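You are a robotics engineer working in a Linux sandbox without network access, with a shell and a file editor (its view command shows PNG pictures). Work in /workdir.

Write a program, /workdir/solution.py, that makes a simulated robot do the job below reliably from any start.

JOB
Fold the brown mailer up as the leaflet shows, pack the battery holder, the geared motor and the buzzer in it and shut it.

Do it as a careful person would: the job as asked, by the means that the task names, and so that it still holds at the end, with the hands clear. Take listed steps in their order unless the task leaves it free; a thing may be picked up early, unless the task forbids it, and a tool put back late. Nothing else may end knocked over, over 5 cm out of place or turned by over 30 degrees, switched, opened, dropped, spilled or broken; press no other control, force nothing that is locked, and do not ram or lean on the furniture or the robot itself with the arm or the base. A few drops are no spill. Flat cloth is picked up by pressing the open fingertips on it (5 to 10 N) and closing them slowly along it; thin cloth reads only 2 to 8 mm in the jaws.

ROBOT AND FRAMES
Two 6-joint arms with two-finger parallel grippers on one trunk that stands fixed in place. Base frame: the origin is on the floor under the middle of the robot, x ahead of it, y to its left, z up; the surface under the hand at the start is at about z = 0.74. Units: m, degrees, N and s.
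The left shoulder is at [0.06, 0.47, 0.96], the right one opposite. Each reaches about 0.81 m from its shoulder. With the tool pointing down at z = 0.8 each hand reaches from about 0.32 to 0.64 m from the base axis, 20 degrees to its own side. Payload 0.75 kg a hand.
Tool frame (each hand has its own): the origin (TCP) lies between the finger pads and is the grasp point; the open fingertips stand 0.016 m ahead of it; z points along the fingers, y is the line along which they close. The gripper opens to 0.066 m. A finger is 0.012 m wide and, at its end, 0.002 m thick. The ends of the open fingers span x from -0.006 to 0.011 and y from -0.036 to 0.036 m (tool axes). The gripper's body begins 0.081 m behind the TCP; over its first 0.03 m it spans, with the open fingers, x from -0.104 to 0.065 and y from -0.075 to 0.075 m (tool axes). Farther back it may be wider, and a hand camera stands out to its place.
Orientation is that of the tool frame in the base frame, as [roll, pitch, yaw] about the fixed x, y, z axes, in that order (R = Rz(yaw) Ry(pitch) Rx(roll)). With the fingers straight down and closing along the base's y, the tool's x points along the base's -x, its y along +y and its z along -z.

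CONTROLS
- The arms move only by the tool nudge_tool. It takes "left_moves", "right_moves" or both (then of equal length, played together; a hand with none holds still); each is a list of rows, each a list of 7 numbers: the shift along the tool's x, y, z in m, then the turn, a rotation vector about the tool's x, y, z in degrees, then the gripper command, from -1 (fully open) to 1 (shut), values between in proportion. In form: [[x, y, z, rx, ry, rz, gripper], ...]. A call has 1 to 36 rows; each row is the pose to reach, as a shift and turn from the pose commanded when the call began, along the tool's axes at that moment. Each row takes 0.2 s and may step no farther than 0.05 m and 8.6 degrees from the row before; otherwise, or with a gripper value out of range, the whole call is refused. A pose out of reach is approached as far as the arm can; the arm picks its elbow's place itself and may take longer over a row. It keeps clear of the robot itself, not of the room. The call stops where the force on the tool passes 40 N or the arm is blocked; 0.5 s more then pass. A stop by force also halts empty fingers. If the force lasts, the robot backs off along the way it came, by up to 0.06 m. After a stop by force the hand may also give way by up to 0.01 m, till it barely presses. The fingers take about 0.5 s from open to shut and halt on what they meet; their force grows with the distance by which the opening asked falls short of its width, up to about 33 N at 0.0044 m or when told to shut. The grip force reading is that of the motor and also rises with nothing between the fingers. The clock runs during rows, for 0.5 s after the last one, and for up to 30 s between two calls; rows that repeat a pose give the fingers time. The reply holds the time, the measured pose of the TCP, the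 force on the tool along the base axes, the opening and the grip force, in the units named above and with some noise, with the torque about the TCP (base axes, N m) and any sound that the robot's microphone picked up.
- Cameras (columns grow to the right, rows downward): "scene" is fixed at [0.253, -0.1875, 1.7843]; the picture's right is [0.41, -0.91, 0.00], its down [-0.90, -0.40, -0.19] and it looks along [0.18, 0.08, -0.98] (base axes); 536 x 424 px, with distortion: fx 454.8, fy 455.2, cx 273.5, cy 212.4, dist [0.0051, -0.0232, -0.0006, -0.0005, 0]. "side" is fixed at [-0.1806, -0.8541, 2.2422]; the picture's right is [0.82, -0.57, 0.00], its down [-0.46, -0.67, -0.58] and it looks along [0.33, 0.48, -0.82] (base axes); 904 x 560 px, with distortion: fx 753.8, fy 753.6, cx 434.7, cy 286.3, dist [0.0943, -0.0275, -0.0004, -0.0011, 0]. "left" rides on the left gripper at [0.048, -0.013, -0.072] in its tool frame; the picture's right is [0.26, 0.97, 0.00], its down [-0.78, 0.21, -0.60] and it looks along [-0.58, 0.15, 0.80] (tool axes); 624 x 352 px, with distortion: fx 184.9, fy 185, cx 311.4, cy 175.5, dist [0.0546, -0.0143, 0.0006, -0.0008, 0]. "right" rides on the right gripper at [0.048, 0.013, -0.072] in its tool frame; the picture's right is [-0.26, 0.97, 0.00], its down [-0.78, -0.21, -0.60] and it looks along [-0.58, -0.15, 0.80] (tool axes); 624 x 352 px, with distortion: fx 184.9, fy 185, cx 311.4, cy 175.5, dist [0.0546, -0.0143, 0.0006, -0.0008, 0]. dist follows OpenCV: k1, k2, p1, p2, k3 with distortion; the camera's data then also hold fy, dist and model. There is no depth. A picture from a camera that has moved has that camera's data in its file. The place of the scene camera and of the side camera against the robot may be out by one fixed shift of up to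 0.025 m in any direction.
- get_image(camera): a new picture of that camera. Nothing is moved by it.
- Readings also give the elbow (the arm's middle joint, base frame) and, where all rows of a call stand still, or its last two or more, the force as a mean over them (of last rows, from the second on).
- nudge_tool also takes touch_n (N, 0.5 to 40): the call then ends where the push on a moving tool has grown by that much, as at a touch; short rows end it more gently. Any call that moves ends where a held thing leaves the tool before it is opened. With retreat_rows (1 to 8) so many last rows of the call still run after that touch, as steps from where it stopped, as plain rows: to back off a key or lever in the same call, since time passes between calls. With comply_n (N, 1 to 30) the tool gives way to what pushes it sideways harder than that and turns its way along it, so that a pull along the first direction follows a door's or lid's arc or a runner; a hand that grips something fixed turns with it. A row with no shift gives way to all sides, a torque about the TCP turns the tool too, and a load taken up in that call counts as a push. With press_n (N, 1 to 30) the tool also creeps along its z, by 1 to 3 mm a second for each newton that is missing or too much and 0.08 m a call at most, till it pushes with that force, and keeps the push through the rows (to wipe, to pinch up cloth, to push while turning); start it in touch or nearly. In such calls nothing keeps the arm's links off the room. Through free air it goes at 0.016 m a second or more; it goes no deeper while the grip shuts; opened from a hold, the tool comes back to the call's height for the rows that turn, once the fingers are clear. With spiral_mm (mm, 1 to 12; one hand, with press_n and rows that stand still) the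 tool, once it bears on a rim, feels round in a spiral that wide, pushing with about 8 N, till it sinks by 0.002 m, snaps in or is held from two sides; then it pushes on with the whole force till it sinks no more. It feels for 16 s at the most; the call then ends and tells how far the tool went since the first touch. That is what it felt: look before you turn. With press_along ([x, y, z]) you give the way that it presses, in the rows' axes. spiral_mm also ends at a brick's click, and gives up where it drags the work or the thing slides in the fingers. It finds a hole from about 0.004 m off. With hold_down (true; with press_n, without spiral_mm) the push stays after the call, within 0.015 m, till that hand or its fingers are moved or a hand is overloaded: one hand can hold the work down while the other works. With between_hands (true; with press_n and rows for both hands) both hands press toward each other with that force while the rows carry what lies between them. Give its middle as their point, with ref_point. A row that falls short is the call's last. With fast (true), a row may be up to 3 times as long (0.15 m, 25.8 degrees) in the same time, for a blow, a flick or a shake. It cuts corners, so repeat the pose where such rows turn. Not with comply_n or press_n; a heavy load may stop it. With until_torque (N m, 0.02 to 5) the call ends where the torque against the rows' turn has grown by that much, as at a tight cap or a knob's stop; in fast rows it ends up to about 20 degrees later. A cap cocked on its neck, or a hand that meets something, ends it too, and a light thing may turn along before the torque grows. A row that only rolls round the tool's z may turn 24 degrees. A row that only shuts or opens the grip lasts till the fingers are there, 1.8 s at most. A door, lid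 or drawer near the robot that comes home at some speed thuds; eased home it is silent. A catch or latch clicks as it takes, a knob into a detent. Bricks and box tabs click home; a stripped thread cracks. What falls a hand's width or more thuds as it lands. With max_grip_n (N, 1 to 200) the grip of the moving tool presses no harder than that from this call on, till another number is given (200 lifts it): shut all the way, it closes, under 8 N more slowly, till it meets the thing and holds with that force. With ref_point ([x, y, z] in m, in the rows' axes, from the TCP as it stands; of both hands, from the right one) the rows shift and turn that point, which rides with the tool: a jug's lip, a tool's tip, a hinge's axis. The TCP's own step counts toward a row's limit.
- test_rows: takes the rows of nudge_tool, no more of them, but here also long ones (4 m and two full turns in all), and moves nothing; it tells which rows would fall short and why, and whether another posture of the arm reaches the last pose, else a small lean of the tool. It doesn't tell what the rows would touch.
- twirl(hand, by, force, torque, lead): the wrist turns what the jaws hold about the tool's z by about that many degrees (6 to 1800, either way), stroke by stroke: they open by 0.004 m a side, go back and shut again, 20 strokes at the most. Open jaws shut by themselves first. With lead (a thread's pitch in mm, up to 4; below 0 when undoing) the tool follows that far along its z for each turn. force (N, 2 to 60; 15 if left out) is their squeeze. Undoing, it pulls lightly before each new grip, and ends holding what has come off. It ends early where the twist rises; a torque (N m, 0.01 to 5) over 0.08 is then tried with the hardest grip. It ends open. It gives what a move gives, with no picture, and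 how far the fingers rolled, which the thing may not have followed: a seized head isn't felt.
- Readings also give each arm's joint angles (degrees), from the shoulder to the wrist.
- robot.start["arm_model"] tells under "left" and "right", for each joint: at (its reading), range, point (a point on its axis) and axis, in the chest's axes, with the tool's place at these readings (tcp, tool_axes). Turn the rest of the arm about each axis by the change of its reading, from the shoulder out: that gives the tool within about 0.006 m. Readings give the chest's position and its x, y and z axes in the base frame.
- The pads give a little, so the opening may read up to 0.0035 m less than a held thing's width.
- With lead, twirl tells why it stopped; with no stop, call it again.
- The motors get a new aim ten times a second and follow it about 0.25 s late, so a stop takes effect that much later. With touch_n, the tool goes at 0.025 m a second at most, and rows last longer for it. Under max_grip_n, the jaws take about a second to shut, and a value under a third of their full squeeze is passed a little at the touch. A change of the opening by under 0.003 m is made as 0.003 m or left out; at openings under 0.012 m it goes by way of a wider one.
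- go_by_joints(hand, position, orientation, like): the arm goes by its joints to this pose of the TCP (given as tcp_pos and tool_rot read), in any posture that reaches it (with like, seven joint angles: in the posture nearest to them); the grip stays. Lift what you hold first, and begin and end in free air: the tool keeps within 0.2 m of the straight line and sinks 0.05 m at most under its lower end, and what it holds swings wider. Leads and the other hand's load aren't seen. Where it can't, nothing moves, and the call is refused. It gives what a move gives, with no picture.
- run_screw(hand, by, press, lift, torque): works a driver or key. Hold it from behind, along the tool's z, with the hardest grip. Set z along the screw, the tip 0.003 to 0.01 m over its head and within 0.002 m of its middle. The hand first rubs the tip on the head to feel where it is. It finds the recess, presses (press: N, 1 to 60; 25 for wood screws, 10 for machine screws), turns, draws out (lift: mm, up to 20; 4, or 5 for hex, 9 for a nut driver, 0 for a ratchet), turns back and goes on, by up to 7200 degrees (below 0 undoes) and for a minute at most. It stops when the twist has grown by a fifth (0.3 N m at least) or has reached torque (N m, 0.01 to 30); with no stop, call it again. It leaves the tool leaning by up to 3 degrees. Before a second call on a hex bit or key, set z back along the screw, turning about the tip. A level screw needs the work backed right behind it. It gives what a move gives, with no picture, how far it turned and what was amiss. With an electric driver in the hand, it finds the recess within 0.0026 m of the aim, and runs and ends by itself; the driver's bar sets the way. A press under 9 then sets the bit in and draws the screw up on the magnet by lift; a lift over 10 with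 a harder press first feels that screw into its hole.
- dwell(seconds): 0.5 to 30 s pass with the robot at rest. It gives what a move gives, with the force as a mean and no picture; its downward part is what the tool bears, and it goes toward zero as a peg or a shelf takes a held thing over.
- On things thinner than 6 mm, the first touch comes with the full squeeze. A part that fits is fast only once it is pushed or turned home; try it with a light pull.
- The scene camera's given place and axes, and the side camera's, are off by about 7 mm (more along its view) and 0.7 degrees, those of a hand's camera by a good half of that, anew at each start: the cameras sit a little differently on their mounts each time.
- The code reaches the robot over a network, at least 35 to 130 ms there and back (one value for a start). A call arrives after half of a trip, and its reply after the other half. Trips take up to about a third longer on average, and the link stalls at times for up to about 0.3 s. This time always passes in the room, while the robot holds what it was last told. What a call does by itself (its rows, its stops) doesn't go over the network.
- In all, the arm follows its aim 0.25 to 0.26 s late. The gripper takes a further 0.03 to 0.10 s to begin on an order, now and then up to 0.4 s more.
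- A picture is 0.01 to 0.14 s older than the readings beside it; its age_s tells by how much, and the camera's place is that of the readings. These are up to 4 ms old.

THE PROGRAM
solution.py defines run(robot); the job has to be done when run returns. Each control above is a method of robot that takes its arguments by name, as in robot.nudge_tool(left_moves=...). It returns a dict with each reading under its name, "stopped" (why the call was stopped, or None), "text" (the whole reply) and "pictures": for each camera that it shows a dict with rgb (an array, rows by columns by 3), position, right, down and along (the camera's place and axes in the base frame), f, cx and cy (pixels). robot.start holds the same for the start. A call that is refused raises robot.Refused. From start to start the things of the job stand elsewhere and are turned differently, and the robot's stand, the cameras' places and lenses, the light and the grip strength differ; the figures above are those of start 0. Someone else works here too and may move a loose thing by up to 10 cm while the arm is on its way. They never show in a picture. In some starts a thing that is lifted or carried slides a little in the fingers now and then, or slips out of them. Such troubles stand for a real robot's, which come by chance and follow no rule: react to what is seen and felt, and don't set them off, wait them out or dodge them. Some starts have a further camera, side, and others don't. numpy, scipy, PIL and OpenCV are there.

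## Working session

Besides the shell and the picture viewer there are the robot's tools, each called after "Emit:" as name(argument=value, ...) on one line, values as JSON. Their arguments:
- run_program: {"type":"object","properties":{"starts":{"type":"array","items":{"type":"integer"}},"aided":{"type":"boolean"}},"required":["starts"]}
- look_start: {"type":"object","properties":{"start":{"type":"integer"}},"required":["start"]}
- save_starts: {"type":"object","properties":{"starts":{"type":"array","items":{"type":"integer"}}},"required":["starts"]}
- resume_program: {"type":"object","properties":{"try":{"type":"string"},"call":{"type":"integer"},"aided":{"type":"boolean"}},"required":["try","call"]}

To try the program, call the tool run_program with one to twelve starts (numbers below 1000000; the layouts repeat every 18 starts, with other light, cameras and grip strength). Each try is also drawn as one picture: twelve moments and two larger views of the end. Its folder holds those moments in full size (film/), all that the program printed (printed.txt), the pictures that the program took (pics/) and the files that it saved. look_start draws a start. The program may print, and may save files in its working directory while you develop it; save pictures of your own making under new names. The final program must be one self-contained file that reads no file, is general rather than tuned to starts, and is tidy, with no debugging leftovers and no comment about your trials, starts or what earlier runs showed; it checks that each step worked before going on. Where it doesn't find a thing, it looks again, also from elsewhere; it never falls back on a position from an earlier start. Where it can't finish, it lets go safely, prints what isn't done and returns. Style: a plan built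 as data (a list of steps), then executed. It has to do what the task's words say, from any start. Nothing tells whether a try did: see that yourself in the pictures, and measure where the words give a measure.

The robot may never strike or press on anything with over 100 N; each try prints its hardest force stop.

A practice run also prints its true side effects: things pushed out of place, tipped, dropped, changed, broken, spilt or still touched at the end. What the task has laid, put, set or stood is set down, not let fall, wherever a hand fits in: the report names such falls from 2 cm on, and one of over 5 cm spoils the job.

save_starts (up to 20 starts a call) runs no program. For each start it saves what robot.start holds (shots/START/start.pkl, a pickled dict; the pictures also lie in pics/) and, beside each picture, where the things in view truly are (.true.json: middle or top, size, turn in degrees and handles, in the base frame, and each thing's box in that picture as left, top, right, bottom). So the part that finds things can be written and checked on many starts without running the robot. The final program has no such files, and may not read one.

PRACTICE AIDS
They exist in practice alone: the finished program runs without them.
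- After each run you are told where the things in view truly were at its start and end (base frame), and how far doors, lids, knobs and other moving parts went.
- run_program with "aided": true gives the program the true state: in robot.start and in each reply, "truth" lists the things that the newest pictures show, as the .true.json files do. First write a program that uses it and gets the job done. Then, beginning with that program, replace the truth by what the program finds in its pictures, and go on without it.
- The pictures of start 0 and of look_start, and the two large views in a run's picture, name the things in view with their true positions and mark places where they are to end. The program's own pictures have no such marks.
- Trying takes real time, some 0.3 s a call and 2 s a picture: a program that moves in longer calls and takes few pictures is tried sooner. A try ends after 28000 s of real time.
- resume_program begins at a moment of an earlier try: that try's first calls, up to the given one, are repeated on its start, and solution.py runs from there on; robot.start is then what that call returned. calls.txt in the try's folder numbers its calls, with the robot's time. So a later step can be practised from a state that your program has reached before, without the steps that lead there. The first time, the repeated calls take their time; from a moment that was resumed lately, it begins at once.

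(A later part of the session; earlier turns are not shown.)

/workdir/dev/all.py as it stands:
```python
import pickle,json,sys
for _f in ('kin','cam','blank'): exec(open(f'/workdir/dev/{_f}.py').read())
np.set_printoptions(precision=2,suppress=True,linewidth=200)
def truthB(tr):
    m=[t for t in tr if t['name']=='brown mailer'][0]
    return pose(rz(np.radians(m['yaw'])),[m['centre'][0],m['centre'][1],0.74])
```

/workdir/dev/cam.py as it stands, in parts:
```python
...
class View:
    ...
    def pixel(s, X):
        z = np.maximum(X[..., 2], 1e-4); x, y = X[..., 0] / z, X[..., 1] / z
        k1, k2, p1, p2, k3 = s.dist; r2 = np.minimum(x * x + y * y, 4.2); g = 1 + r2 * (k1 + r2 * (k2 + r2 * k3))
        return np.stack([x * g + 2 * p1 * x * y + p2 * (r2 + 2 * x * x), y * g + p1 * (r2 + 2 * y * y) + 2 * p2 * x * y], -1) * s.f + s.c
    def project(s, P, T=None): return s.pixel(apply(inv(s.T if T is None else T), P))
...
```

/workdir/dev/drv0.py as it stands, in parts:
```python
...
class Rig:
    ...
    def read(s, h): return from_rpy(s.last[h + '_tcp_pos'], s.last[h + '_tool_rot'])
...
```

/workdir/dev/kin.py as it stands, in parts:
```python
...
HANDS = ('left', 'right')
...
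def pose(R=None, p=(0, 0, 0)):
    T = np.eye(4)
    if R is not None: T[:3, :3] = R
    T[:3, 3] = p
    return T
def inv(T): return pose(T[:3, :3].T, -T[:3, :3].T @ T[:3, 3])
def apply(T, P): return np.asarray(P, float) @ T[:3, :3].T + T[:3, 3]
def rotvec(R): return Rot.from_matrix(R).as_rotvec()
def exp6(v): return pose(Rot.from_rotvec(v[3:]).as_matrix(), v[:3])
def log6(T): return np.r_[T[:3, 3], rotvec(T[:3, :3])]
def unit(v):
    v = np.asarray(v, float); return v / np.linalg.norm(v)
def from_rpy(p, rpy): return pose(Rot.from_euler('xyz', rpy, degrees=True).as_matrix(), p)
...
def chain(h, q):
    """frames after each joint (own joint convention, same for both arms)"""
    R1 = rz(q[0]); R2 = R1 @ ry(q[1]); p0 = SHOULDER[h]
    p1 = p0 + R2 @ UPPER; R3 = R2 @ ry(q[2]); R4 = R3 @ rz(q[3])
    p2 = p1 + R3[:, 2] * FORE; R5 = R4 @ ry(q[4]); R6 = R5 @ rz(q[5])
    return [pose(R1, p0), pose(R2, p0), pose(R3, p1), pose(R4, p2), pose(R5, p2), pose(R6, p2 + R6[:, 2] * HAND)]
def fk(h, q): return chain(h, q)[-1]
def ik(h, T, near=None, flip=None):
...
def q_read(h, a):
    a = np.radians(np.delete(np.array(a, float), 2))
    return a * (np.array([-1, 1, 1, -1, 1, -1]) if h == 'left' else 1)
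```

View /tmp/a.png

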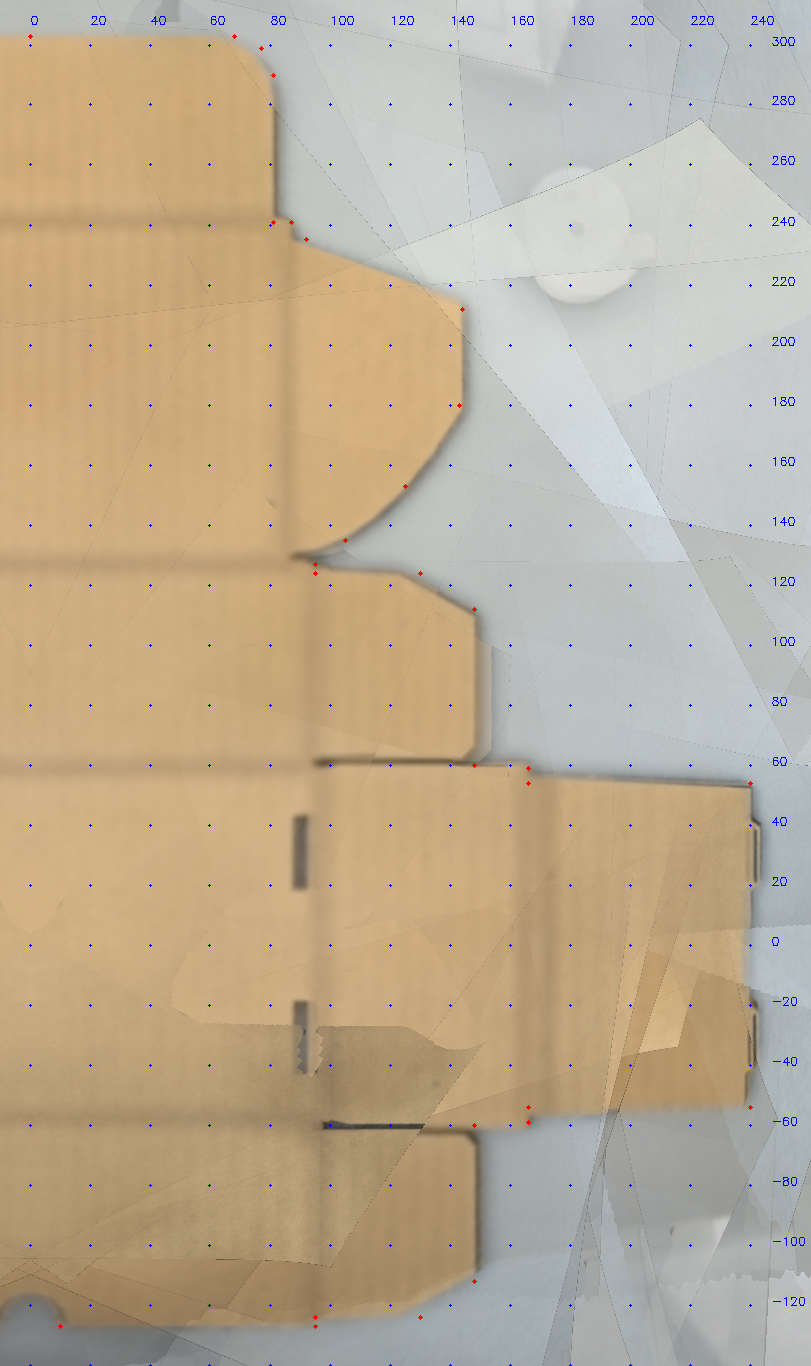

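```bash
cd /workdir; cat > dev/blank.py <<'E'
HALF_OUTLINE = np.array([[12, -127], [95, -127], [95, -124.5], [124, -124], [148, -111.5], [148, -65], [148, -60], [165.5, -60], [166.3, -57], [240, -53], [240, 53], [166.3, 57], [165.5, 60], [148, 60], [148, 65], [148, 111.5], [124, 124], [100, 124.5], [100, 132.5], [113, 141], [128, 156], [144, 180], [144.3, 213], [87, 236], [81.5, 242], [81.5, 288], [77, 298], [66, 303], [0, 303]]) * 1e-3
NO_EDGE = (1, 5, 7, 9, 11, 13, 17, 23)
HALF_LINES = np.array([[0, -59, 88, -59], [0, 59, 88, 59], [0, 127, 80, 127], [0, 241, 76, 241], [95, -120, 95, -66], [95, 66, 95, 120], [87.5, 137, 87.5, 230], [98.3, -15, 98.3, 15],
                       [90.5, 21, 90.5, 41], [90.5, -41, 90.5, -21], [100, 61, 143, 61], [100, -61, 143, -61]]) * 1e-3
def blank_marks(step=0.005):
    """points along the blank's outline (with outward normals) and along its dark lines"""
    P, N, K = [], [], []
    def add(a, b, sign, kind):
        n = int(np.linalg.norm(b - a) / step); t = unit(b - a)
        for k in range(n):
            P.append(a + (b - a) * (k + 0.5) / n); N.append(sign * np.array([t[1], -t[0]])); K.append(kind)
    for m in (1, -1):
        H = HALF_OUTLINE * [m, 1]
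        for i in range(len(H) - 1):
            if i not in NO_EDGE: add(H[i], H[i + 1], m, i)
        add(np.array([0.24 * m, -0.018]), np.array([0.24 * m, 0.018]), m, 9)
        for i, l in enumerate(HALF_LINES * [m, 1, m, 1]): add(l[:2], l[2:], m, 100 + i)
    return np.array(P), np.array(N), np.array(K)
def brownness(rgb):
    f = cv2.GaussianBlur(rgb.astype(np.float32), (0, 0), 0.7)
    return (f[..., 0] - f[..., 2]) / (f.sum(-1) + 30), f.mean(-1)
def sample(img, uv):
    uv = uv.astype(np.float32)
    return cv2.remap(img, uv[..., 0], uv[..., 1], cv2.INTER_LINEAR, borderMode=cv2.BORDER_CONSTANT, borderValue=np.nan)
def peak(score, ss, reach):
    k = np.clip(np.argmax(score * (1 - 0.3 * np.abs(ss) / (reach + 1)), 1), 1, len(ss) - 2); i = np.arange(len(k))
    a0, a1, a2 = score[i, k - 1], score[i, k], score[i, k + 1]
    ok = (a0 > 0) & (a2 > 0) & (a1 >= a0) & (a1 >= a2)
    return ss[k] + 0.5 * (ss[1] - ss[0]) * (a0 - a2) / np.minimum(a0 - 2 * a1 + a2, -1e-6), np.where(ok, a1, 0)
def find_marks(v, C, reach, feat, marks):
    """C: camera pose in the blank's frame; returns model points, picture normals and found pixels"""
    br, lum = feat; EP, EN, K = marks; line = K >= 100
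    z = np.where((((C[:2, 3] - EP) * EN).sum(1) > 0) & ~line, 0.0, 0.003)
    P = np.c_[EP, z]; X = apply(inv(C), P); uv = v.pixel(X)
    t = v.project(P + 0.001 * np.c_[-EN[:, 1], EN[:, 0], 0 * z], C) - uv; t /= np.linalg.norm(t, axis=1)[:, None] + 1e-9
    n = np.c_[t[:, 1], -t[:, 0]]; mm = (n * (v.project(P + 0.001 * np.c_[EN, 0 * z], C) - uv)).sum(1)
    n *= np.sign(mm)[:, None]; mm = np.abs(mm)
    ss = np.arange(-reach, reach + 0.01, 0.5); G = uv[:, None] + ss[None, :, None] * n[:, None]; N = n[:, None]; Tn = t[:, None]
    floor = 0.4 * np.percentile(lum, 85)
    step = sample(br, G - 1.5 * N) - sample(br, G + 1.5 * N)
    clear = np.minimum(sample(lum, G - 3.5 * N), sample(lum, G + 3.5 * N)) > floor
    d1, a1 = peak(np.where(clear & np.isfinite(step), step, -1), ss, reach)
    W = np.clip(4 * mm, 2.5, 12)[:, None, None] * N
    L = lambda G: (sample(lum, G) + sample(lum, G + 2 * Tn) + sample(lum, G - 2 * Tn)) / 3
    la, lb, lc = L(G - W), L(G + W), (L(G) + L(G + 0.2 * W) + L(G - 0.2 * W)) / 3
    ridge = 1 - 2 * lc / (la + lb + 1)
    clear = (np.minimum(la, lb) > floor) & (np.abs(la - lb) < 0.2 * la) & (np.minimum(sample(br, G - W), sample(br, G + W)) > 0.6 * np.percentile(br, 95))
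    d2, a2 = peak(np.where(clear & np.isfinite(ridge), ridge, -1), ss, reach)
    ok = np.where(line, (a2 > 0.035) & (mm > 0.35), a1 > 0.05) & (X[:, 2] > 0.02) & (np.hypot(X[:, 0], X[:, 1]) < 2.05 * X[:, 2])
    return P[ok], n[ok], (uv + np.where(line, d2, d1)[:, None] * n)[ok], np.nonzero(ok)[0], mm[ok]
def register(v, C0, reaches=(24, 16, 10, 6, 4, 3, 3), prior=(0.01, 0.06), marks=None):
    feat = brownness(v.rgb); marks = marks or blank_marks(); x = np.zeros(6); W = np.repeat(1 / np.array(prior), 3)
    for reach in reaches:
        P, n, uv, idx, mm = find_marks(v, C0 @ exp6(x), reach, feat, marks)
        if len(P) < 10: return None
        res = lambda x: ((v.project(P, C0 @ exp6(x)) - uv) * n).sum(1)
        for it in range(4):
            r = res(x); J = np.stack([(res(x + e) - r) / 1e-5 for e in 1e-5 * np.eye(6)], 1)
            sc = np.hypot(max(reach / 5, 0.5), 0.3 * mm); w = 1 / (1 + (r / sc) ** 2) / sc ** 2 / 3
            H = J.T @ (J * w[:, None]); x = x - np.linalg.solve(H + np.diag(W ** 2), J.T @ (w * r) + W ** 2 * x)
    r = res(x)
    return dict(C=C0 @ exp6(x), H=H, r=r, P=P, n=n, uv=uv, idx=idx, x=x, mm=mm)
E
cat > dev/regall.py <<'E'
exec(open('/workdir/dev/all.py').read())
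out={};M=blank_marks();R={}
for run in ('003_start14','003_start12'):
    L=pickle.load(open(f'/workdir/runs/{run}/log.pkl','rb'))
    S=[l for l in L if l['kind']=='shot']; B=truthB(S[0]['truth'])
    for k,l in enumerate(S):
        if l['cam'] not in HANDS: continue
        v=View(l['pic']); f=register(v,inv(B)@v.given)
        if f is None: print(k,'fail'); continue
        good=(abs(f['r'])<1.2); sd=np.sqrt(np.diag(np.linalg.inv(f['H']+1e-3*np.eye(6))))
        if k%12==0: print(k,len(f['r']),'%.2f'%good.mean(),'%.2f'%f['r'][good].std(),f['x'][:3]*1e3,np.degrees(f['x'][3:]),sd[:3]*1e3)
        if good.mean()<0.75 or good.sum()<70: continue
        f.update(hand=l['cam'],given=v.given,B=B,rd=l['r'],cmd=l['cmd'][l['cam']]); out[run,k]=f
        for i,r,mm in zip(f['idx'],f['r'],f['mm']):
            if mm>0.7 and abs(r)<3: R.setdefault(M[2][i],[]).append(-r/mm)
print(len(out)); pickle.dump(out,open('/tmp/fits.pkl','wb'))
print(' '.join('%d:%.1f(%.1f,%d)'%(k,np.median(R[k]),np.std(R[k]),len(R[k])) for k in sorted(R)))
E
time python3 dev/regall.py
```

```text
12 253 0.99 0.36 [ 2.68 -9.22  1.2 ] [-1.76 -1.15 -0.79] [0.3  0.24 0.32]
24 191 1.00 0.40 [-2.27  1.85 -0.86] [2.16 0.02 0.22] [0.64 0.83 0.65]
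36 103 0.98 0.46 [-1.31 -4.15  0.47] [-0.53  2.13  1.28] [1.34 2.06 0.92]
48 168 0.95 0.43 [ 2.01 -0.1   3.63] [-0.55 -1.27 -0.79] [1.08 0.8  0.37]
72 158 0.92 0.46 [-4.42  3.77 -4.01] [ 3.   -1.26  3.64] [0.61 0.41 0.24]
84 150 0.99 0.32 [ 0.02  3.94 -2.61] [-0.41  1.06  5.94] [0.78 0.95 0.84]
96 58 0.88 0.41 [10.05  4.22  2.58] [-0.49 -4.65  2.51] [0.53 0.91 0.57]
12 222 0.99 0.43 [-4.54 -4.14  7.35] [-0.53  4.   -5.48] [0.44 0.59 0.51]
24 186 0.92 0.46 [-5.88 -6.92  7.37] [ 0.11  3.39 -5.95] [0.91 0.51 0.32]
36 118 0.95 0.44 [-1.03 -8.13  5.39] [ 0.64  3.37 -5.48] [0.85 1.18 0.62]
48 149 0.93 0.43 [-3.15 -4.59  9.49] [-0.77  3.93 -5.12] [0.69 0.78 0.36]
72 214 0.95 0.37 [ 2.8  -3.13  3.23] [-1.2   1.5   0.42] [0.49 0.48 0.47]
84 116 0.95 0.39 [-1.53  4.89  9.34] [2.29 1.51 0.3 ] [0.82 0.47 0.28]
96 144 0.94 0.36 [-4.91  5.63 10.61] [ 1.52 -0.82 -1.02] [0.99 0.36 0.45]
148
0:-0.0(0.3,299) 2:-0.1(0.4,87) 3:-1.0(0.4,36) 4:0.2(0.8,200) 6:0.4(0.3,82) 8:-0.1(0.4,312) 9:-0.1(0.4,153) 10:-0.1(0.4,822) 12:0.5(0.3,215) 14:0.8(0.8,410) 15:-0.7(0.5,287) 16:-0.1(0.4,318) 18:0.2(0.6,221) 19:0.9(0.7,230) 20:1.2(0.7,194) 21:0.4(0.8,220) 22:0.1(0.7,294) 24:0.1(0.7,216) 25:-0.8(0.7,35) 26:-0.7(0.6,26) 27:0.0(0.2,161) 100:0.0(0.4,554) 101:-0.0(0.4,1396) 102:0.0(0.4,1253) 103:0.0(0.3,305) 104:-0.1(0.6,270) 105:-0.1(0.5,623) 106:-0.2(0.5,795) 107:-0.6(0.7,245) 108:0.8(0.8,235) 109:0.3(0.8,168) 110:-0.5(0.3,827) 111:0.2(0.3,318)
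real	0m15.227s
user	0m14.953s
sys	0m0.412s
```

```bash
cd /workdir; cat > dev/fiterr.py <<'E'
exec(open('/workdir/dev/all.py').read())
from scipy.optimize import least_squares
F=pickle.load(open('/tmp/fits.pkl','rb'))
def grav(h,q):
    c=chain(h,q); ax=[c[0][:3,2],c[1][:3,1],c[2][:3,1],c[3][:3,2],c[4][:3,1],c[5][:3,2]]; o=[c[0][:3,3],c[1][:3,3],c[2][:3,3],c[3][:3,3],c[4][:3,3],c[4][:3,3]]
    ms=[(1,0.8,apply(c[1],[0.02,0,0.21])),(2,0.32,apply(c[2],[0,0,0.1])),(3,0.41,apply(c[2],[0,0,0.25])),(4,0.115,apply(c[4],[0,0,0.04])),(5,0.85,apply(c[5],[-0.015,0,-0.105]))]
    return np.array([sum(m*9.81*np.cross(p-o[j],[0,0,-1])@ax[j] for k,m,p in ms if k>=j) for j in range(6)])
def data(run,h):
    D=[]
    for (r,k),f in F.items():
        if r!=run or f['hand']!=h: continue
        rd=f['rd'];T=from_rpy(rd[h+'_tcp_pos'],rd[h+'_tool_rot']);q=ik(h,T,q_read(h,rd[h+'_joint angles']))
        D.append(dict(T=T,q=q,M=inv(T)@f['given'],C=f['B']@f['C'],H=f['H'],g=grav(h,q),lag=ik(h,f['cmd'],q)-q,k=k))
    return D
if __name__=='__main__':
  for run in ('003_start14','003_start12'):
    for h in HANDS:
        D=data(run,h); print(run,h,len(D))
        for name in ('base','off','off+g','off+g+sgn','off+g+lag','off+g+q'):
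            def pred(x,d):
                dq=x[12:18]*('off' in name)+x[18:24]*d['g']*('+g' in name)+x[24:30]*np.tanh(d['g']*30)*('sgn' in name)+x[24:30]*d['lag']*100*('lag' in name)+x[24:30]*d['q']*('+q' in name)
                return exp6(x[:6])@fk(h,d['q']+dq)@d['M']@exp6(x[6:12])
            def res(x):
                o=[]
                for d in D:
                    e=log6(inv(d['C'])@pred(x,d)); S=np.linalg.inv(d['H'])+np.diag([0.0005**2]*3+[0.003**2]*3)
                    o.append(np.linalg.solve(np.linalg.cholesky(S),e))
                return np.r_[np.concatenate(o),x/np.r_[[0.005]*3,[0.01]*3,[0.005]*3,[0.02]*3,[0.06]*18]]
            s=least_squares(res,np.zeros(30),loss='soft_l1',max_nfev=8); x=s.x
            E=np.array([log6(inv(d['C']@inv(d['M']))@pred(x,d)@inv(d['M'])) for d in D])
            print('  ',name,'cost %.0f'%s.cost,'tcp mm',np.median(abs(E[:,:3]),0)*1.48e3,'deg',np.degrees(np.median(abs(E[:,3:]),0))*1.48)
            if name in('off+g','off+g+sgn'): print('       W',x[:3]*1e3,np.degrees(x[3:6]),'M',x[6:9]*1e3,np.degrees(x[9:12]),'\n       dq',np.degrees(x[12:18]),'g',np.degrees(x[18:24]),'s',np.degrees(x[24:30]))
E
time python3 dev/fiterr.py
```

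```text
003_start14 left 38
   base cost 468 tcp mm [2.53 2.12 1.71] deg [1.14 0.96 0.52]
   off cost 168 tcp mm [1.22 1.02 1.12] deg [0.25 0.31 0.27]
   off+g cost 446 tcp mm [1.39 2.18 1.26] deg [0.9  0.88 0.42]
       W [ 2.32 -1.12  3.98] [-0.11  0.3  -0.14] M [ 3.49 -4.9   2.55] [-0.03 -0.04  0.05] 
       dq [-0.07 -0.03 -0.03 -0.37  0.44  0.08] g [-0.   -0.03  0.22 -0.13  0.03  0.  ] s [0. 0. 0. 0. 0. 0.]
   off+g+sgn cost 427 tcp mm [1.46 2.   1.12] deg [0.83 0.82 0.56]
       W [ 2.4  -0.82  3.76] [-0.1   0.28 -0.15] M [ 3.55 -4.73  2.19] [-0.02 -0.04  0.07] 
       dq [-0.08 -0.03 -0.02 -0.32  0.41  0.09] g [-0.   -0.02  0.21 -0.11  0.03 -0.  ] s [ 0.   -0.03 -0.02 -0.27  0.13 -0.01]
   off+g+lag cost 391 tcp mm [1.93 1.63 1.72] deg [0.78 0.74 0.41]
   off+g+q cost 379 tcp mm [1.27 1.47 1.33] deg [0.63 0.83 0.45]
003_start14 right 36
   base cost 1211 tcp mm [4.79 3.92 1.3 ] deg [2.94 2.99 3.78]
   off cost 753 tcp mm [2.92 2.51 1.22] deg [1.71 1.48 2.15]
   off+g cost 1177 tcp mm [4.71 3.72 2.08] deg [2.58 1.76 3.86]
       W [3.68 0.25 6.64] [-0.03  0.32 -0.11] M [ 3.99 -0.66 -2.88] [ 0.06 -0.09  0.24] 
       dq [-0.22  0.    0.06  0.25  0.25  0.26] g [-0.    0.01  0.27 -0.06  0.01  0.  ] s [0. 0. 0. 0. 0. 0.]
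   off+g+sgn cost 1097 tcp mm [3.42 3.16 1.45] deg [2.53 1.9  3.65]
       W [3.66 0.09 6.76] [-0.02  0.33 -0.12] M [ 3.74 -0.95 -3.55] [ 0.06 -0.09  0.24] 
       dq [-0.22  0.    0.06  0.25  0.26  0.26] g [ 0.   -0.01  0.27 -0.05  0.    0.  ] s [-0.    0.    0.06 -0.22  0.05  0.01]
   off+g+lag cost 1219 tcp mm [4.84 3.64 2.71] deg [2.61 1.8  3.9 ]
   off+g+q cost 1140 tcp mm [4.55 3.05 2.22] deg [2.54 1.66 3.69]
003_start12 left 38
   base cost 1923 tcp mm [0.81 5.33 2.66] deg [1.   1.02 9.52]
   off cost 1889 tcp mm [0.97 5.28 2.52] deg [1.03 1.11 9.36]
   off+g cost 1702 tcp mm [1.76 6.25 1.53] deg [1.16 1.08 8.51]
       W [-0.42 -3.35 -1.95] [0.1  0.04 0.13] M [-1.84 -2.26  3.53] [-0.02  0.13 -0.12] 
       dq [ 0.13  0.03 -0.   -0.16 -0.07 -0.18] g [ 0.    0.08 -0.04 -0.04 -0.    0.  ] s [0. 0. 0. 0. 0. 0.]
   off+g+sgn cost 1692 tcp mm [1.76 6.23 1.54] deg [1.13 1.03 8.49]
       W [-0.41 -3.3  -1.97] [0.1  0.04 0.12] M [-1.77 -2.26  3.47] [-0.02  0.12 -0.12] 
       dq [ 0.12  0.03 -0.   -0.15 -0.07 -0.17] g [-0.    0.07 -0.04 -0.03 -0.    0.  ] s [ 0.    0.03 -0.   -0.1  -0.01  0.05]
   off+g+lag cost 1712 tcp mm [1.94 6.19 1.47] deg [1.21 1.15 8.5 ]
   off+g+q cost 1680 tcp mm [1.69 6.17 1.48] deg [1.13 1.02 8.39]
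003_start12 right 36
   base cost 336 tcp mm [1.32 1.57 1.9 ] deg [0.83 0.54 0.63]
   off cost 192 tcp mm [1.08 1.17 0.92] deg [0.39 0.34 0.4 ]
   off+g cost 656 tcp mm [2.67 3.58 1.45] deg [1.61 1.36 0.84]
       W [1.94 0.27 0.96] [-0.03  0.12  0.04] M [0.62 2.08 2.36] [-0.    0.02 -0.01] 
       dq [-0.01  0.01  0.01  0.    0.06 -0.02] g [ 0.    0.03  0.04 -0.01  0.   -0.  ] s [0. 0. 0. 0. 0. 0.]
   off+g+sgn cost 653 tcp mm [2.64 3.49 1.45] deg [1.6  1.32 0.86]
       W [1.94 0.26 0.95] [-0.03  0.12  0.04] M [0.62 2.07 2.35] [-0.    0.02 -0.01] 
       dq [-0.01  0.01  0.01  0.    0.06 -0.02] g [ 0.    0.03  0.04 -0.01  0.   -0.  ] s [-0.    0.01  0.01 -0.03  0.01 -0.  ]
   off+g+lag cost 665 tcp mm [2.55 3.58 2.24] deg [1.67 1.39 0.84]
   off+g+q cost 642 tcp mm [2.56 3.52 1.46] deg [1.56 1.32 0.87]
real	0m19.417s
user	0m19.491s
sys	0m0.068s
```

```bash
cd /workdir; python3 - <<'E'
s=open('dev/fiterr.py').read()
s=s.replace("s=least_squares(res,np.zeros(30),loss='soft_l1',max_nfev=8); x=s.x","""x=np.zeros(30)
            for it in range(7):
                r=res(x)
                if it<3: J=np.stack([(res(x+e)-r)/1e-6 for e in 1e-6*np.eye(30)],1)
                w=1/np.sqrt(1+(r/2)**2); w[-30:]=1
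                x=x-np.linalg.solve(J.T@(J*w[:,None]),J.T@(w*r))
            class s: cost=(2*(np.sqrt(1+res(x)**2)-1)).sum()/2""")
open('dev/fiterr.py','w').write(s)
E
time python3 dev/fiterr.py
```

```text
003_start14 left 38
   base cost 423 tcp mm [2.25 1.99 2.06] deg [0.8  0.73 0.62]
   off cost 43 tcp mm [0.37 0.56 0.64] deg [0.13 0.12 0.13]
   off+g cost 41 tcp mm [0.49 0.51 0.58] deg [0.12 0.12 0.12]
       W [ 3.87 -0.14 -0.43] [ 0.02 -0.21 -0.39] M [ 1.83 -4.37  1.46] [-0.28  0.34  0.35] 
       dq [ 1.02  0.37 -0.15 -1.76  2.06  1.53] g [ 0.    0.02 -0.09 -0.16 -0.09 -0.14] s [0. 0. 0. 0. 0. 0.]
   off+g+sgn cost 40 tcp mm [0.49 0.48 0.58] deg [0.13 0.11 0.1 ]
       W [ 3.93 -0.18 -0.35] [ 0.01 -0.21 -0.4 ] M [ 1.83 -4.38  1.47] [-0.28  0.34  0.35] 
       dq [ 1.03  0.19 -0.07 -1.76  2.06  1.53] g [ 0.    0.02 -0.1  -0.15 -0.04 -1.55] s [ 0.    0.19 -0.07 -0.01 -0.01  0.11]
   off+g+lag cost 40 tcp mm [0.42 0.42 0.54] deg [0.12 0.13 0.12]
   off+g+q cost 39 tcp mm [0.55 0.47 0.6 ] deg [0.12 0.13 0.12]
003_start14 right 36
   base cost 517 tcp mm [2.7  1.98 2.07] deg [1.09 0.91 0.89]
   off cost 52 tcp mm [0.65 0.56 0.57] deg [0.11 0.13 0.14]
   off+g cost 50 tcp mm [0.68 0.53 0.49] deg [0.11 0.13 0.13]
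       W [ 1.18 -0.61  1.56] [0.19 0.56 0.11] M [ 1.55 -1.54 -1.97] [-0.18  0.44  0.65] 
       dq [-0.24 -0.56 -0.11  1.29  3.27  2.88] g [ 0.    0.03 -0.05  0.17 -0.11 -0.58] s [0. 0. 0. 0. 0. 0.]
   off+g+sgn cost 50 tcp mm [0.68 0.53 0.49] deg [0.11 0.13 0.13]
       W [ 1.17 -0.61  1.54] [0.19 0.56 0.11] M [ 1.55 -1.54 -1.97] [-0.18  0.44  0.65] 
       dq [-0.24 -0.28 -0.05  1.29  3.27  2.88] g [ 0.    0.03 -0.05  0.17 -0.09 -0.35] s [ 0.   -0.28 -0.05 -0.   -0.01 -0.02]
   off+g+lag cost 49 tcp mm [0.68 0.44 0.56] deg [0.1  0.14 0.13]
   off+g+q cost 48 tcp mm [0.67 0.45 0.53] deg [0.12 0.14 0.12]
003_start12 left 38
   base cost 115 tcp mm [1.05 0.72 0.94] deg [0.36 0.32 0.13]
   off cost 38 tcp mm [0.34 0.51 0.47] deg [0.14 0.09 0.12]
   off+g cost 37 tcp mm [0.31 0.46 0.4 ] deg [0.15 0.1  0.13]
       W [-2.92 -2.94 -0.23] [-0.07  0.11  0.28] M [ 2.4  -5.25  7.47] [ 0.15  0.4  -0.6 ] 
       dq [ 0.07 -0.14 -0.1  -0.47 -0.42 -5.28] g [ 0.    0.03 -0.07 -0.12 -0.1   0.22] s [0. 0. 0. 0. 0. 0.]
   off+g+sgn cost 37 tcp mm [0.3  0.45 0.4 ] deg [0.16 0.1  0.14]
       W [-2.93 -2.93 -0.25] [-0.07  0.11  0.28] M [ 2.39 -5.24  7.48] [ 0.15  0.4  -0.6 ] 
       dq [ 0.06 -0.08 -0.05 -0.47 -0.42 -5.29] g [ 0.    0.03 -0.08 -0.21 -0.13 -0.48] s [ 0.   -0.08 -0.05  0.03  0.01  0.06]
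   off+g+lag cost 36 tcp mm [0.35 0.44 0.39] deg [0.16 0.1  0.14]
   off+g+q cost 36 tcp mm [0.34 0.43 0.4 ] deg [0.16 0.1  0.14]
003_start12 right 36
   base cost 327 tcp mm [0.9  1.73 1.67] deg [0.82 0.52 0.61]
   off cost 63 tcp mm [0.75 0.82 0.83] deg [0.17 0.13 0.15]
   off+g cost 62 tcp mm [0.74 0.87 0.82] deg [0.18 0.14 0.11]
       W [ 3.16 -0.06 -0.11] [0.1  0.32 0.34] M [1.51 0.11 8.01] [ 0.19  0.07 -0.03] 
       dq [-0.06 -0.87  0.52  0.2   2.17 -0.3 ] g [ 0.    0.03 -0.09  0.1   0.1  -1.1 ] s [0. 0. 0. 0. 0. 0.]
   off+g+sgn cost 62 tcp mm [0.73 0.85 0.82] deg [0.19 0.14 0.11]
       W [ 3.14 -0.02 -0.18] [0.1  0.33 0.34] M [1.5  0.12 8.02] [ 0.19  0.07 -0.03] 
       dq [-0.06 -0.44  0.26  0.2   2.18 -0.3 ] g [ 0.    0.04 -0.09  0.01  0.16 -0.3 ] s [ 0.   -0.44  0.26  0.03 -0.01 -0.06]
   off+g+lag cost 61 tcp mm [0.65 0.86 0.76] deg [0.17 0.12 0.12]
   off+g+q cost 61 tcp mm [0.74 0.82 0.81] deg [0.18 0.14 0.1 ]
real	0m14.730s
user	0m14.822s
sys	0m0.088s
```

```bash
cd /workdir
cat > /tmp/t.py <<'E'
exec(open('/workdir/dev/all.py').read())
MM={'left':([1.83,-4.37,1.46],[-0.28,0.34,0.35]),'right':([1.55,-1.54,-1.97],[-0.18,0.44,0.65])}
L=pickle.load(open('/workdir/runs/003_start14/log.pkl','rb'))
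rows=[]
for h in HANDS:
    S=[l for l in L if l['kind']=='shot' and l['cam']==h]; ims=[]
    for k in (0,3,2):
        im=np.median([s['pic']['rgb'] for s in S[k::4]],0).astype(np.uint8); l=S[k]
        v=View(l['pic']); T=from_rpy(l['r'][h+'_tcp_pos'],l['r'][h+'_tool_rot']); M=inv(T)@v.given@exp6(np.r_[np.array(MM[h][0])/1e3,np.radians(MM[h][1])])
        w=l['r'][h+'_grip_width']; print(h,w)
        im=cv2.resize((255*(im/255.)**0.6).astype(np.uint8)[115:215,225:405],None,fx=3,fy=3,interpolation=cv2.INTER_CUBIC)
        for x in(-0.006,0,0.006,0.011):
            for y in (-w/2,w/2):
                u=(v.project([x,y,0.016],M)-[225,115]+0.5)*3-0.5; cv2.circle(im,tuple(map(int,np.round(u))),1,(255,0,0),-1)
        ims.append(im)
    rows.append(np.hstack(ims))
cv2.imwrite('/tmp/a.png',np.vstack(rows)[...,::-1])
E
python3 /tmp/t.py
```

```text
left 0.0661
left 0.0331
left 0.0
right 0.0661
right 0.0331
right 0.0
```

View /tmp/a.png

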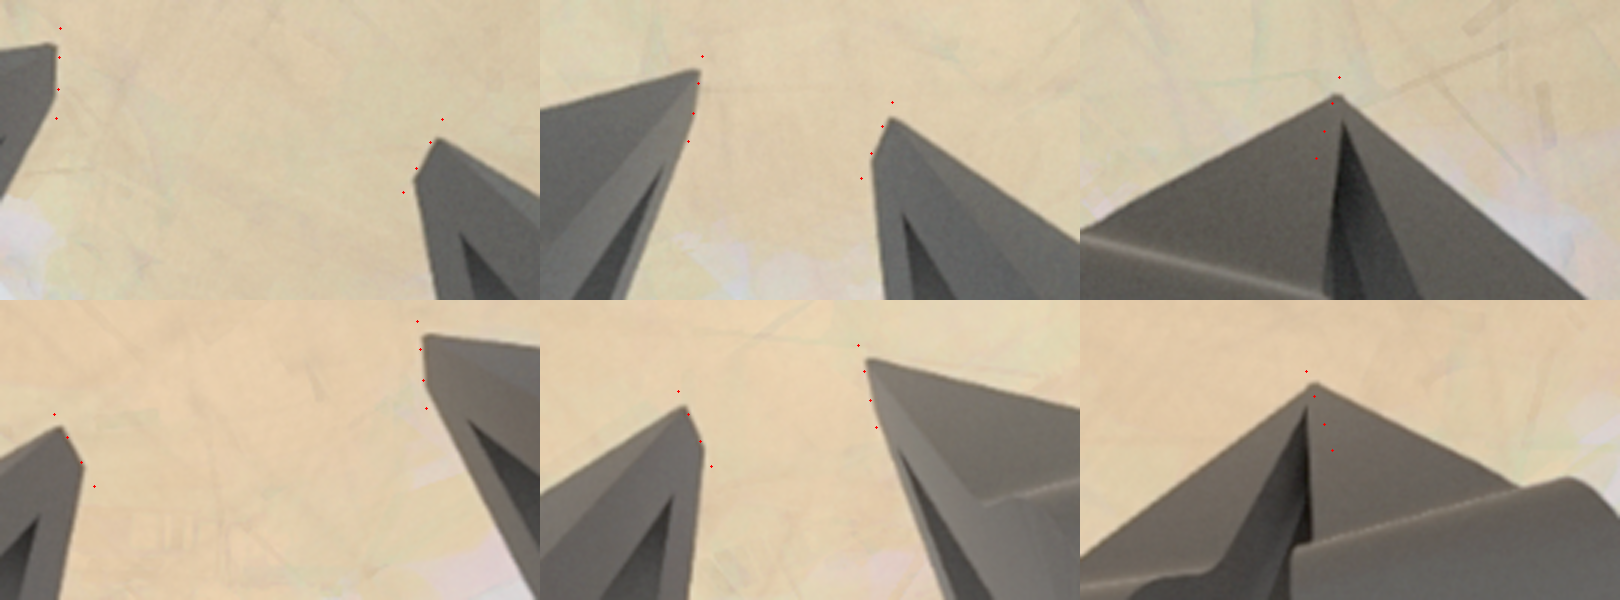

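```bash
cd /workdir; cat > dev/fing.py <<'E'
def finger_marks(width, g):
    """points on the fingers' outline in the tool frame, the outline's direction there and a point inside"""
    a, b = np.array([g[0], g[1], g[2]]), np.array([g[3], g[4], g[5]])
    da, db = np.array([g[6], g[7], -1]), np.array([g[8], g[9], -1])
    lines = [(a + t * da, da) for t in np.arange(0.003, 0.03, 0.003)] + [(b + t * db, db) for t in np.arange(0.003, 0.03, 0.003)]
    lines += [(b + t * (np.array([a[0], b[1], a[2]]) - b), np.array([1., 0, 0])) for t in (0.25, 0.4, 0.55, 0.7)]
    inside = (a + b + 0.02 * (da + db)) / 2
    P = np.array([(p + [0, width / 2, 0]) * [1, s, 1] for s in (1, -1) for p, d in lines])
    D = np.array([d * [1, s, 1] for s in (1, -1) for p, d in lines])
    I = np.array([(inside + [0, width / 2, 0]) * [1, s, 1] for s in (1, -1) for p, d in lines])
    return P, D, I
def find_fingers(v, M, width, reach, g):
    P, D, I = finger_marks(width, g); uv = v.project(P, M); t = v.project(P + 0.001 * D, M) - uv
    n = np.c_[t[:, 1], -t[:, 0]] / np.linalg.norm(t, axis=1)[:, None]; n *= np.sign((n * (uv - v.project(I, M))).sum(1))[:, None]
    lum = cv2.GaussianBlur(v.rgb.mean(-1).astype(np.float32), (0, 0), 0.6); bright = np.percentile(lum, 85)
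    ss = np.arange(-reach, reach + 0.01, 0.5); N = n[:, None]; G = uv[:, None] + ss[None, :, None] * N
    step = (sample(lum, G + N) - sample(lum, G - N)) / bright
    clear = (sample(lum, G - 2.5 * N) < 0.45 * bright) & (sample(lum, G + 2.5 * N) > 0.55 * bright)
    d, a = peak(np.where(clear & np.isfinite(step), step, -1), ss, reach); ok = a > 0.12
    return np.nonzero(ok)[0], n[ok], (uv + d[:, None] * n)[ok]
E
sed -i "s/'blank')/'blank','fing')/" dev/all.py
cat > /tmp/t.py <<'E'
exec(open('/workdir/dev/all.py').read())
MM={('003_start14','left'):([1.83,-4.37,1.46],[-0.28,0.34,0.35]),('003_start14','right'):([1.55,-1.54,-1.97],[-0.18,0.44,0.65]),('003_start12','left'):([2.4,-5.25,7.47],[.15,.4,-.6]),('003_start12','right'):([1.5,.1,8.0],[.19,.07,-.03])}
obs=[]
for gi,((run,h),m) in enumerate(MM.items()):
    L=pickle.load(open(f'/workdir/runs/{run}/log.pkl','rb'))
    S=[l for l in L if l['kind']=='shot' and l['cam']==h]
    Ms=np.mean([log6(inv(from_rpy(l['r'][h+'_tcp_pos'],l['r'][h+'_tool_rot']))@View(l['pic']).given) for l in S],0)
    print(h,Ms[:3]*1e3,np.degrees(Ms[3:]))
    for k in (0,3):
        l=S[k]; v=View(l['pic']); v.rgb=np.median([s['pic']['rgb'] for s in S[k::4]],0).astype(np.uint8)
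        obs.append((gi,v,exp6(Ms)@exp6(np.r_[np.array(m[0])/1e3,np.radians(m[1])]),l['r'][h+'_grip_width']))
g=np.array([0.0085,0.001,0.016,-0.001,0,0.016,0.1,0.45,-0.25,0]); x=np.r_[g,np.zeros(24)]; x0=x.copy()
W=1/np.r_[[0.003]*6,[0.3]*4,np.tile([.0007]*3+[.002,.002,.008],4)]
MT=lambda x,o: exp6(x[10+6*o[0]:16+6*o[0]])@o[2]
for reach in (14,10,6,4,3,3):
    F=[find_fingers(o[1],MT(x,o),o[3],reach,x[:10]) for o in obs]
    res=lambda x: np.concatenate([((o[1].project(finger_marks(o[3],x[:10])[0][f[0]],MT(x,o))-f[2])*f[1]).sum(1) for o,f in zip(obs,F)])
    for it in range(3):
        r=res(x);J=np.stack([(res(x+e)-r)/1e-6 for e in 1e-6*np.eye(len(x))],1); w=1/(1+(r/(reach/5))**2)/0.25
        x=x-np.linalg.solve(J.T@(J*w[:,None])+np.diag(W**2),J.T@(w*r)+W**2*(x-x0))
    print(len(r),res(x).std(),np.median(abs(res(x))))
print(x[:6]*1e3,x[6:10]); print(x[10:].reshape(4,6)*[1e3,1e3,1e3,57,57,57])
E
python3 /tmp/t.py
```

```text
left [ 48.7  -12.74 -73.5 ] [-31.17 -23.99  72.47]
right [ 49.01  13.26 -73.18] [-25.69 -33.37 100.76]
left [ 48.68 -12.64 -73.51] [-31.19 -23.94  72.36]
right [ 49.02  13.24 -73.19] [-25.71 -33.34 100.74]
322 0.11866824355637917 0.07177691957213111
321 0.11501292429643807 0.08010726177506826
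326 0.10801703075596653 0.06088419028242751
318 0.10000790225678212 0.05729453926502899
315 0.09407463527926994 0.054329577748561626
318 0.09716035540863781 0.057229710872376764
[ 8.31  1.92 15.32 -1.44 -0.04 15.27] [ 0.2   0.44 -0.35  0.1 ]
[[ 0.02 -0.02  0.43  0.01  0.   -0.41]
 [ 0.04 -0.01 -0.55  0.01  0.01 -0.25]
 [-0.17 -0.13  0.71 -0.02 -0.01  0.32]
 [ 0.14 -0.2  -0.51 -0.01 -0.01  0.03]]
```

```bash
cd /workdir; cat > /tmp/t.py <<'E'
exec(open('/workdir/dev/fiterr.py').read().split("if __name__")[0])
import matplotlib
E
python3 -c "import matplotlib" ; cat > /tmp/t.py <<'E'
exec(open('/workdir/dev/fiterr.py').read().split("if __name__")[0])
for run in ('003_start14','003_start12'):
  L=pickle.load(open(f'/workdir/runs/{run}/log.pkl','rb'))
  for h in HANDS:
    prev=None;X=[];E=[];G=[]
    for i,l in enumerate(L):
        if l['kind']=='shot' and l['cam']==h:
            r=l['r'];qr=q_read(h,r[h+'_joint angles']);qm=ik(h,from_rpy(r[h+'_tcp_pos'],r[h+'_tool_rot']),qr); qc=ik(h,l['cmd'][h],qm)
            if prev is not None:
                A,B=prev,l['cmd'][h]; d=B[:3,3]-A[:3,3]; w=rotvec(A[:3,:3].T@B[:3,:3])
                P=pose(A[:3,:3]@Rot.from_rotvec(w*0.85).as_matrix(),A[:3,3]+d*0.85)
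                X.append(np.degrees(qc-ik(h,P,qc)));E.append(np.degrees(qm-qc));G.append(grav(h,qm))
            prev=l['cmd'][h]
    X=np.array(X);E=np.array(E);G=np.array(G)
    print(run,h)
    for j in range(6):
        m=abs(X[:,j])>0.7; s=np.sign(X[m,j]); g=G[m,j]
        A=np.c_[g,-s,-s*abs(g)] if j in (1,2) else np.c_[g,-s]
        c=np.linalg.lstsq(A,E[m,j],rcond=None)[0]
        print('  j',j,c,'res %.2f'%(A@c-E[m,j]).std(),'g %.1f..%.1f'%(g.min(),g.max()))
E
python3 /tmp/t.py
```

```text
003_start14 left
  j 0 [0.   0.14] res 0.11 g 0.0..0.0
  j 1 [ 0.14 -0.5   0.15] res 0.17 g 6.2..10.6
  j 2 [0.13 0.41 0.  ] res 0.25 g 2.4..4.3
  j 3 [0.67 0.19] res 0.20 g -0.1..0.6
  j 4 [-0.08  0.25] res 0.21 g -0.5..0.3
  j 5 [1.23 0.22] res 0.24 g -0.1..0.1
003_start14 right
  j 0 [0.   0.09] res 0.12 g 0.0..0.0
  j 1 [0.14 0.42 0.05] res 0.22 g 5.9..10.5
  j 2 [0.09 0.13 0.06] res 0.27 g 2.6..4.3
  j 3 [0.59 0.12] res 0.22 g -0.5..0.2
  j 4 [-0.07  0.19] res 0.20 g -0.4..0.3
  j 5 [1.03 0.23] res 0.26 g -0.1..0.1
003_start12 left
  j 0 [0.   0.12] res 0.16 g 0.0..0.0
  j 1 [0.14 0.04 0.09] res 0.17 g 5.2..9.3
  j 2 [ 0.13  1.28 -0.25] res 0.19 g 2.2..4.2
  j 3 [0.32 0.18] res 0.27 g -0.2..0.5
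  j 4 [0.42 0.17] res 0.18 g -0.6..0.3
  j 5 [-0.41  0.29] res 0.29 g -0.1..0.1
003_start12 right
  j 0 [0.   0.12] res 0.13 g 0.0..0.0
  j 1 [0.15 0.09 0.09] res 0.29 g 7.3..10.6
  j 2 [0.09 0.2  0.06] res 0.39 g 3.0..4.5
  j 3 [0.73 0.18] res 0.20 g -0.6..0.2
  j 4 [0.32 0.12] res 0.24 g -0.6..0.4
  j 5 [1.73 0.25] res 0.24 g -0.1..0.1Traceback (most recent call last):
  File "<string>", line 1, in <module>
    import matplotlib
ModuleNotFoundError: No module named 'matplotlib'
```

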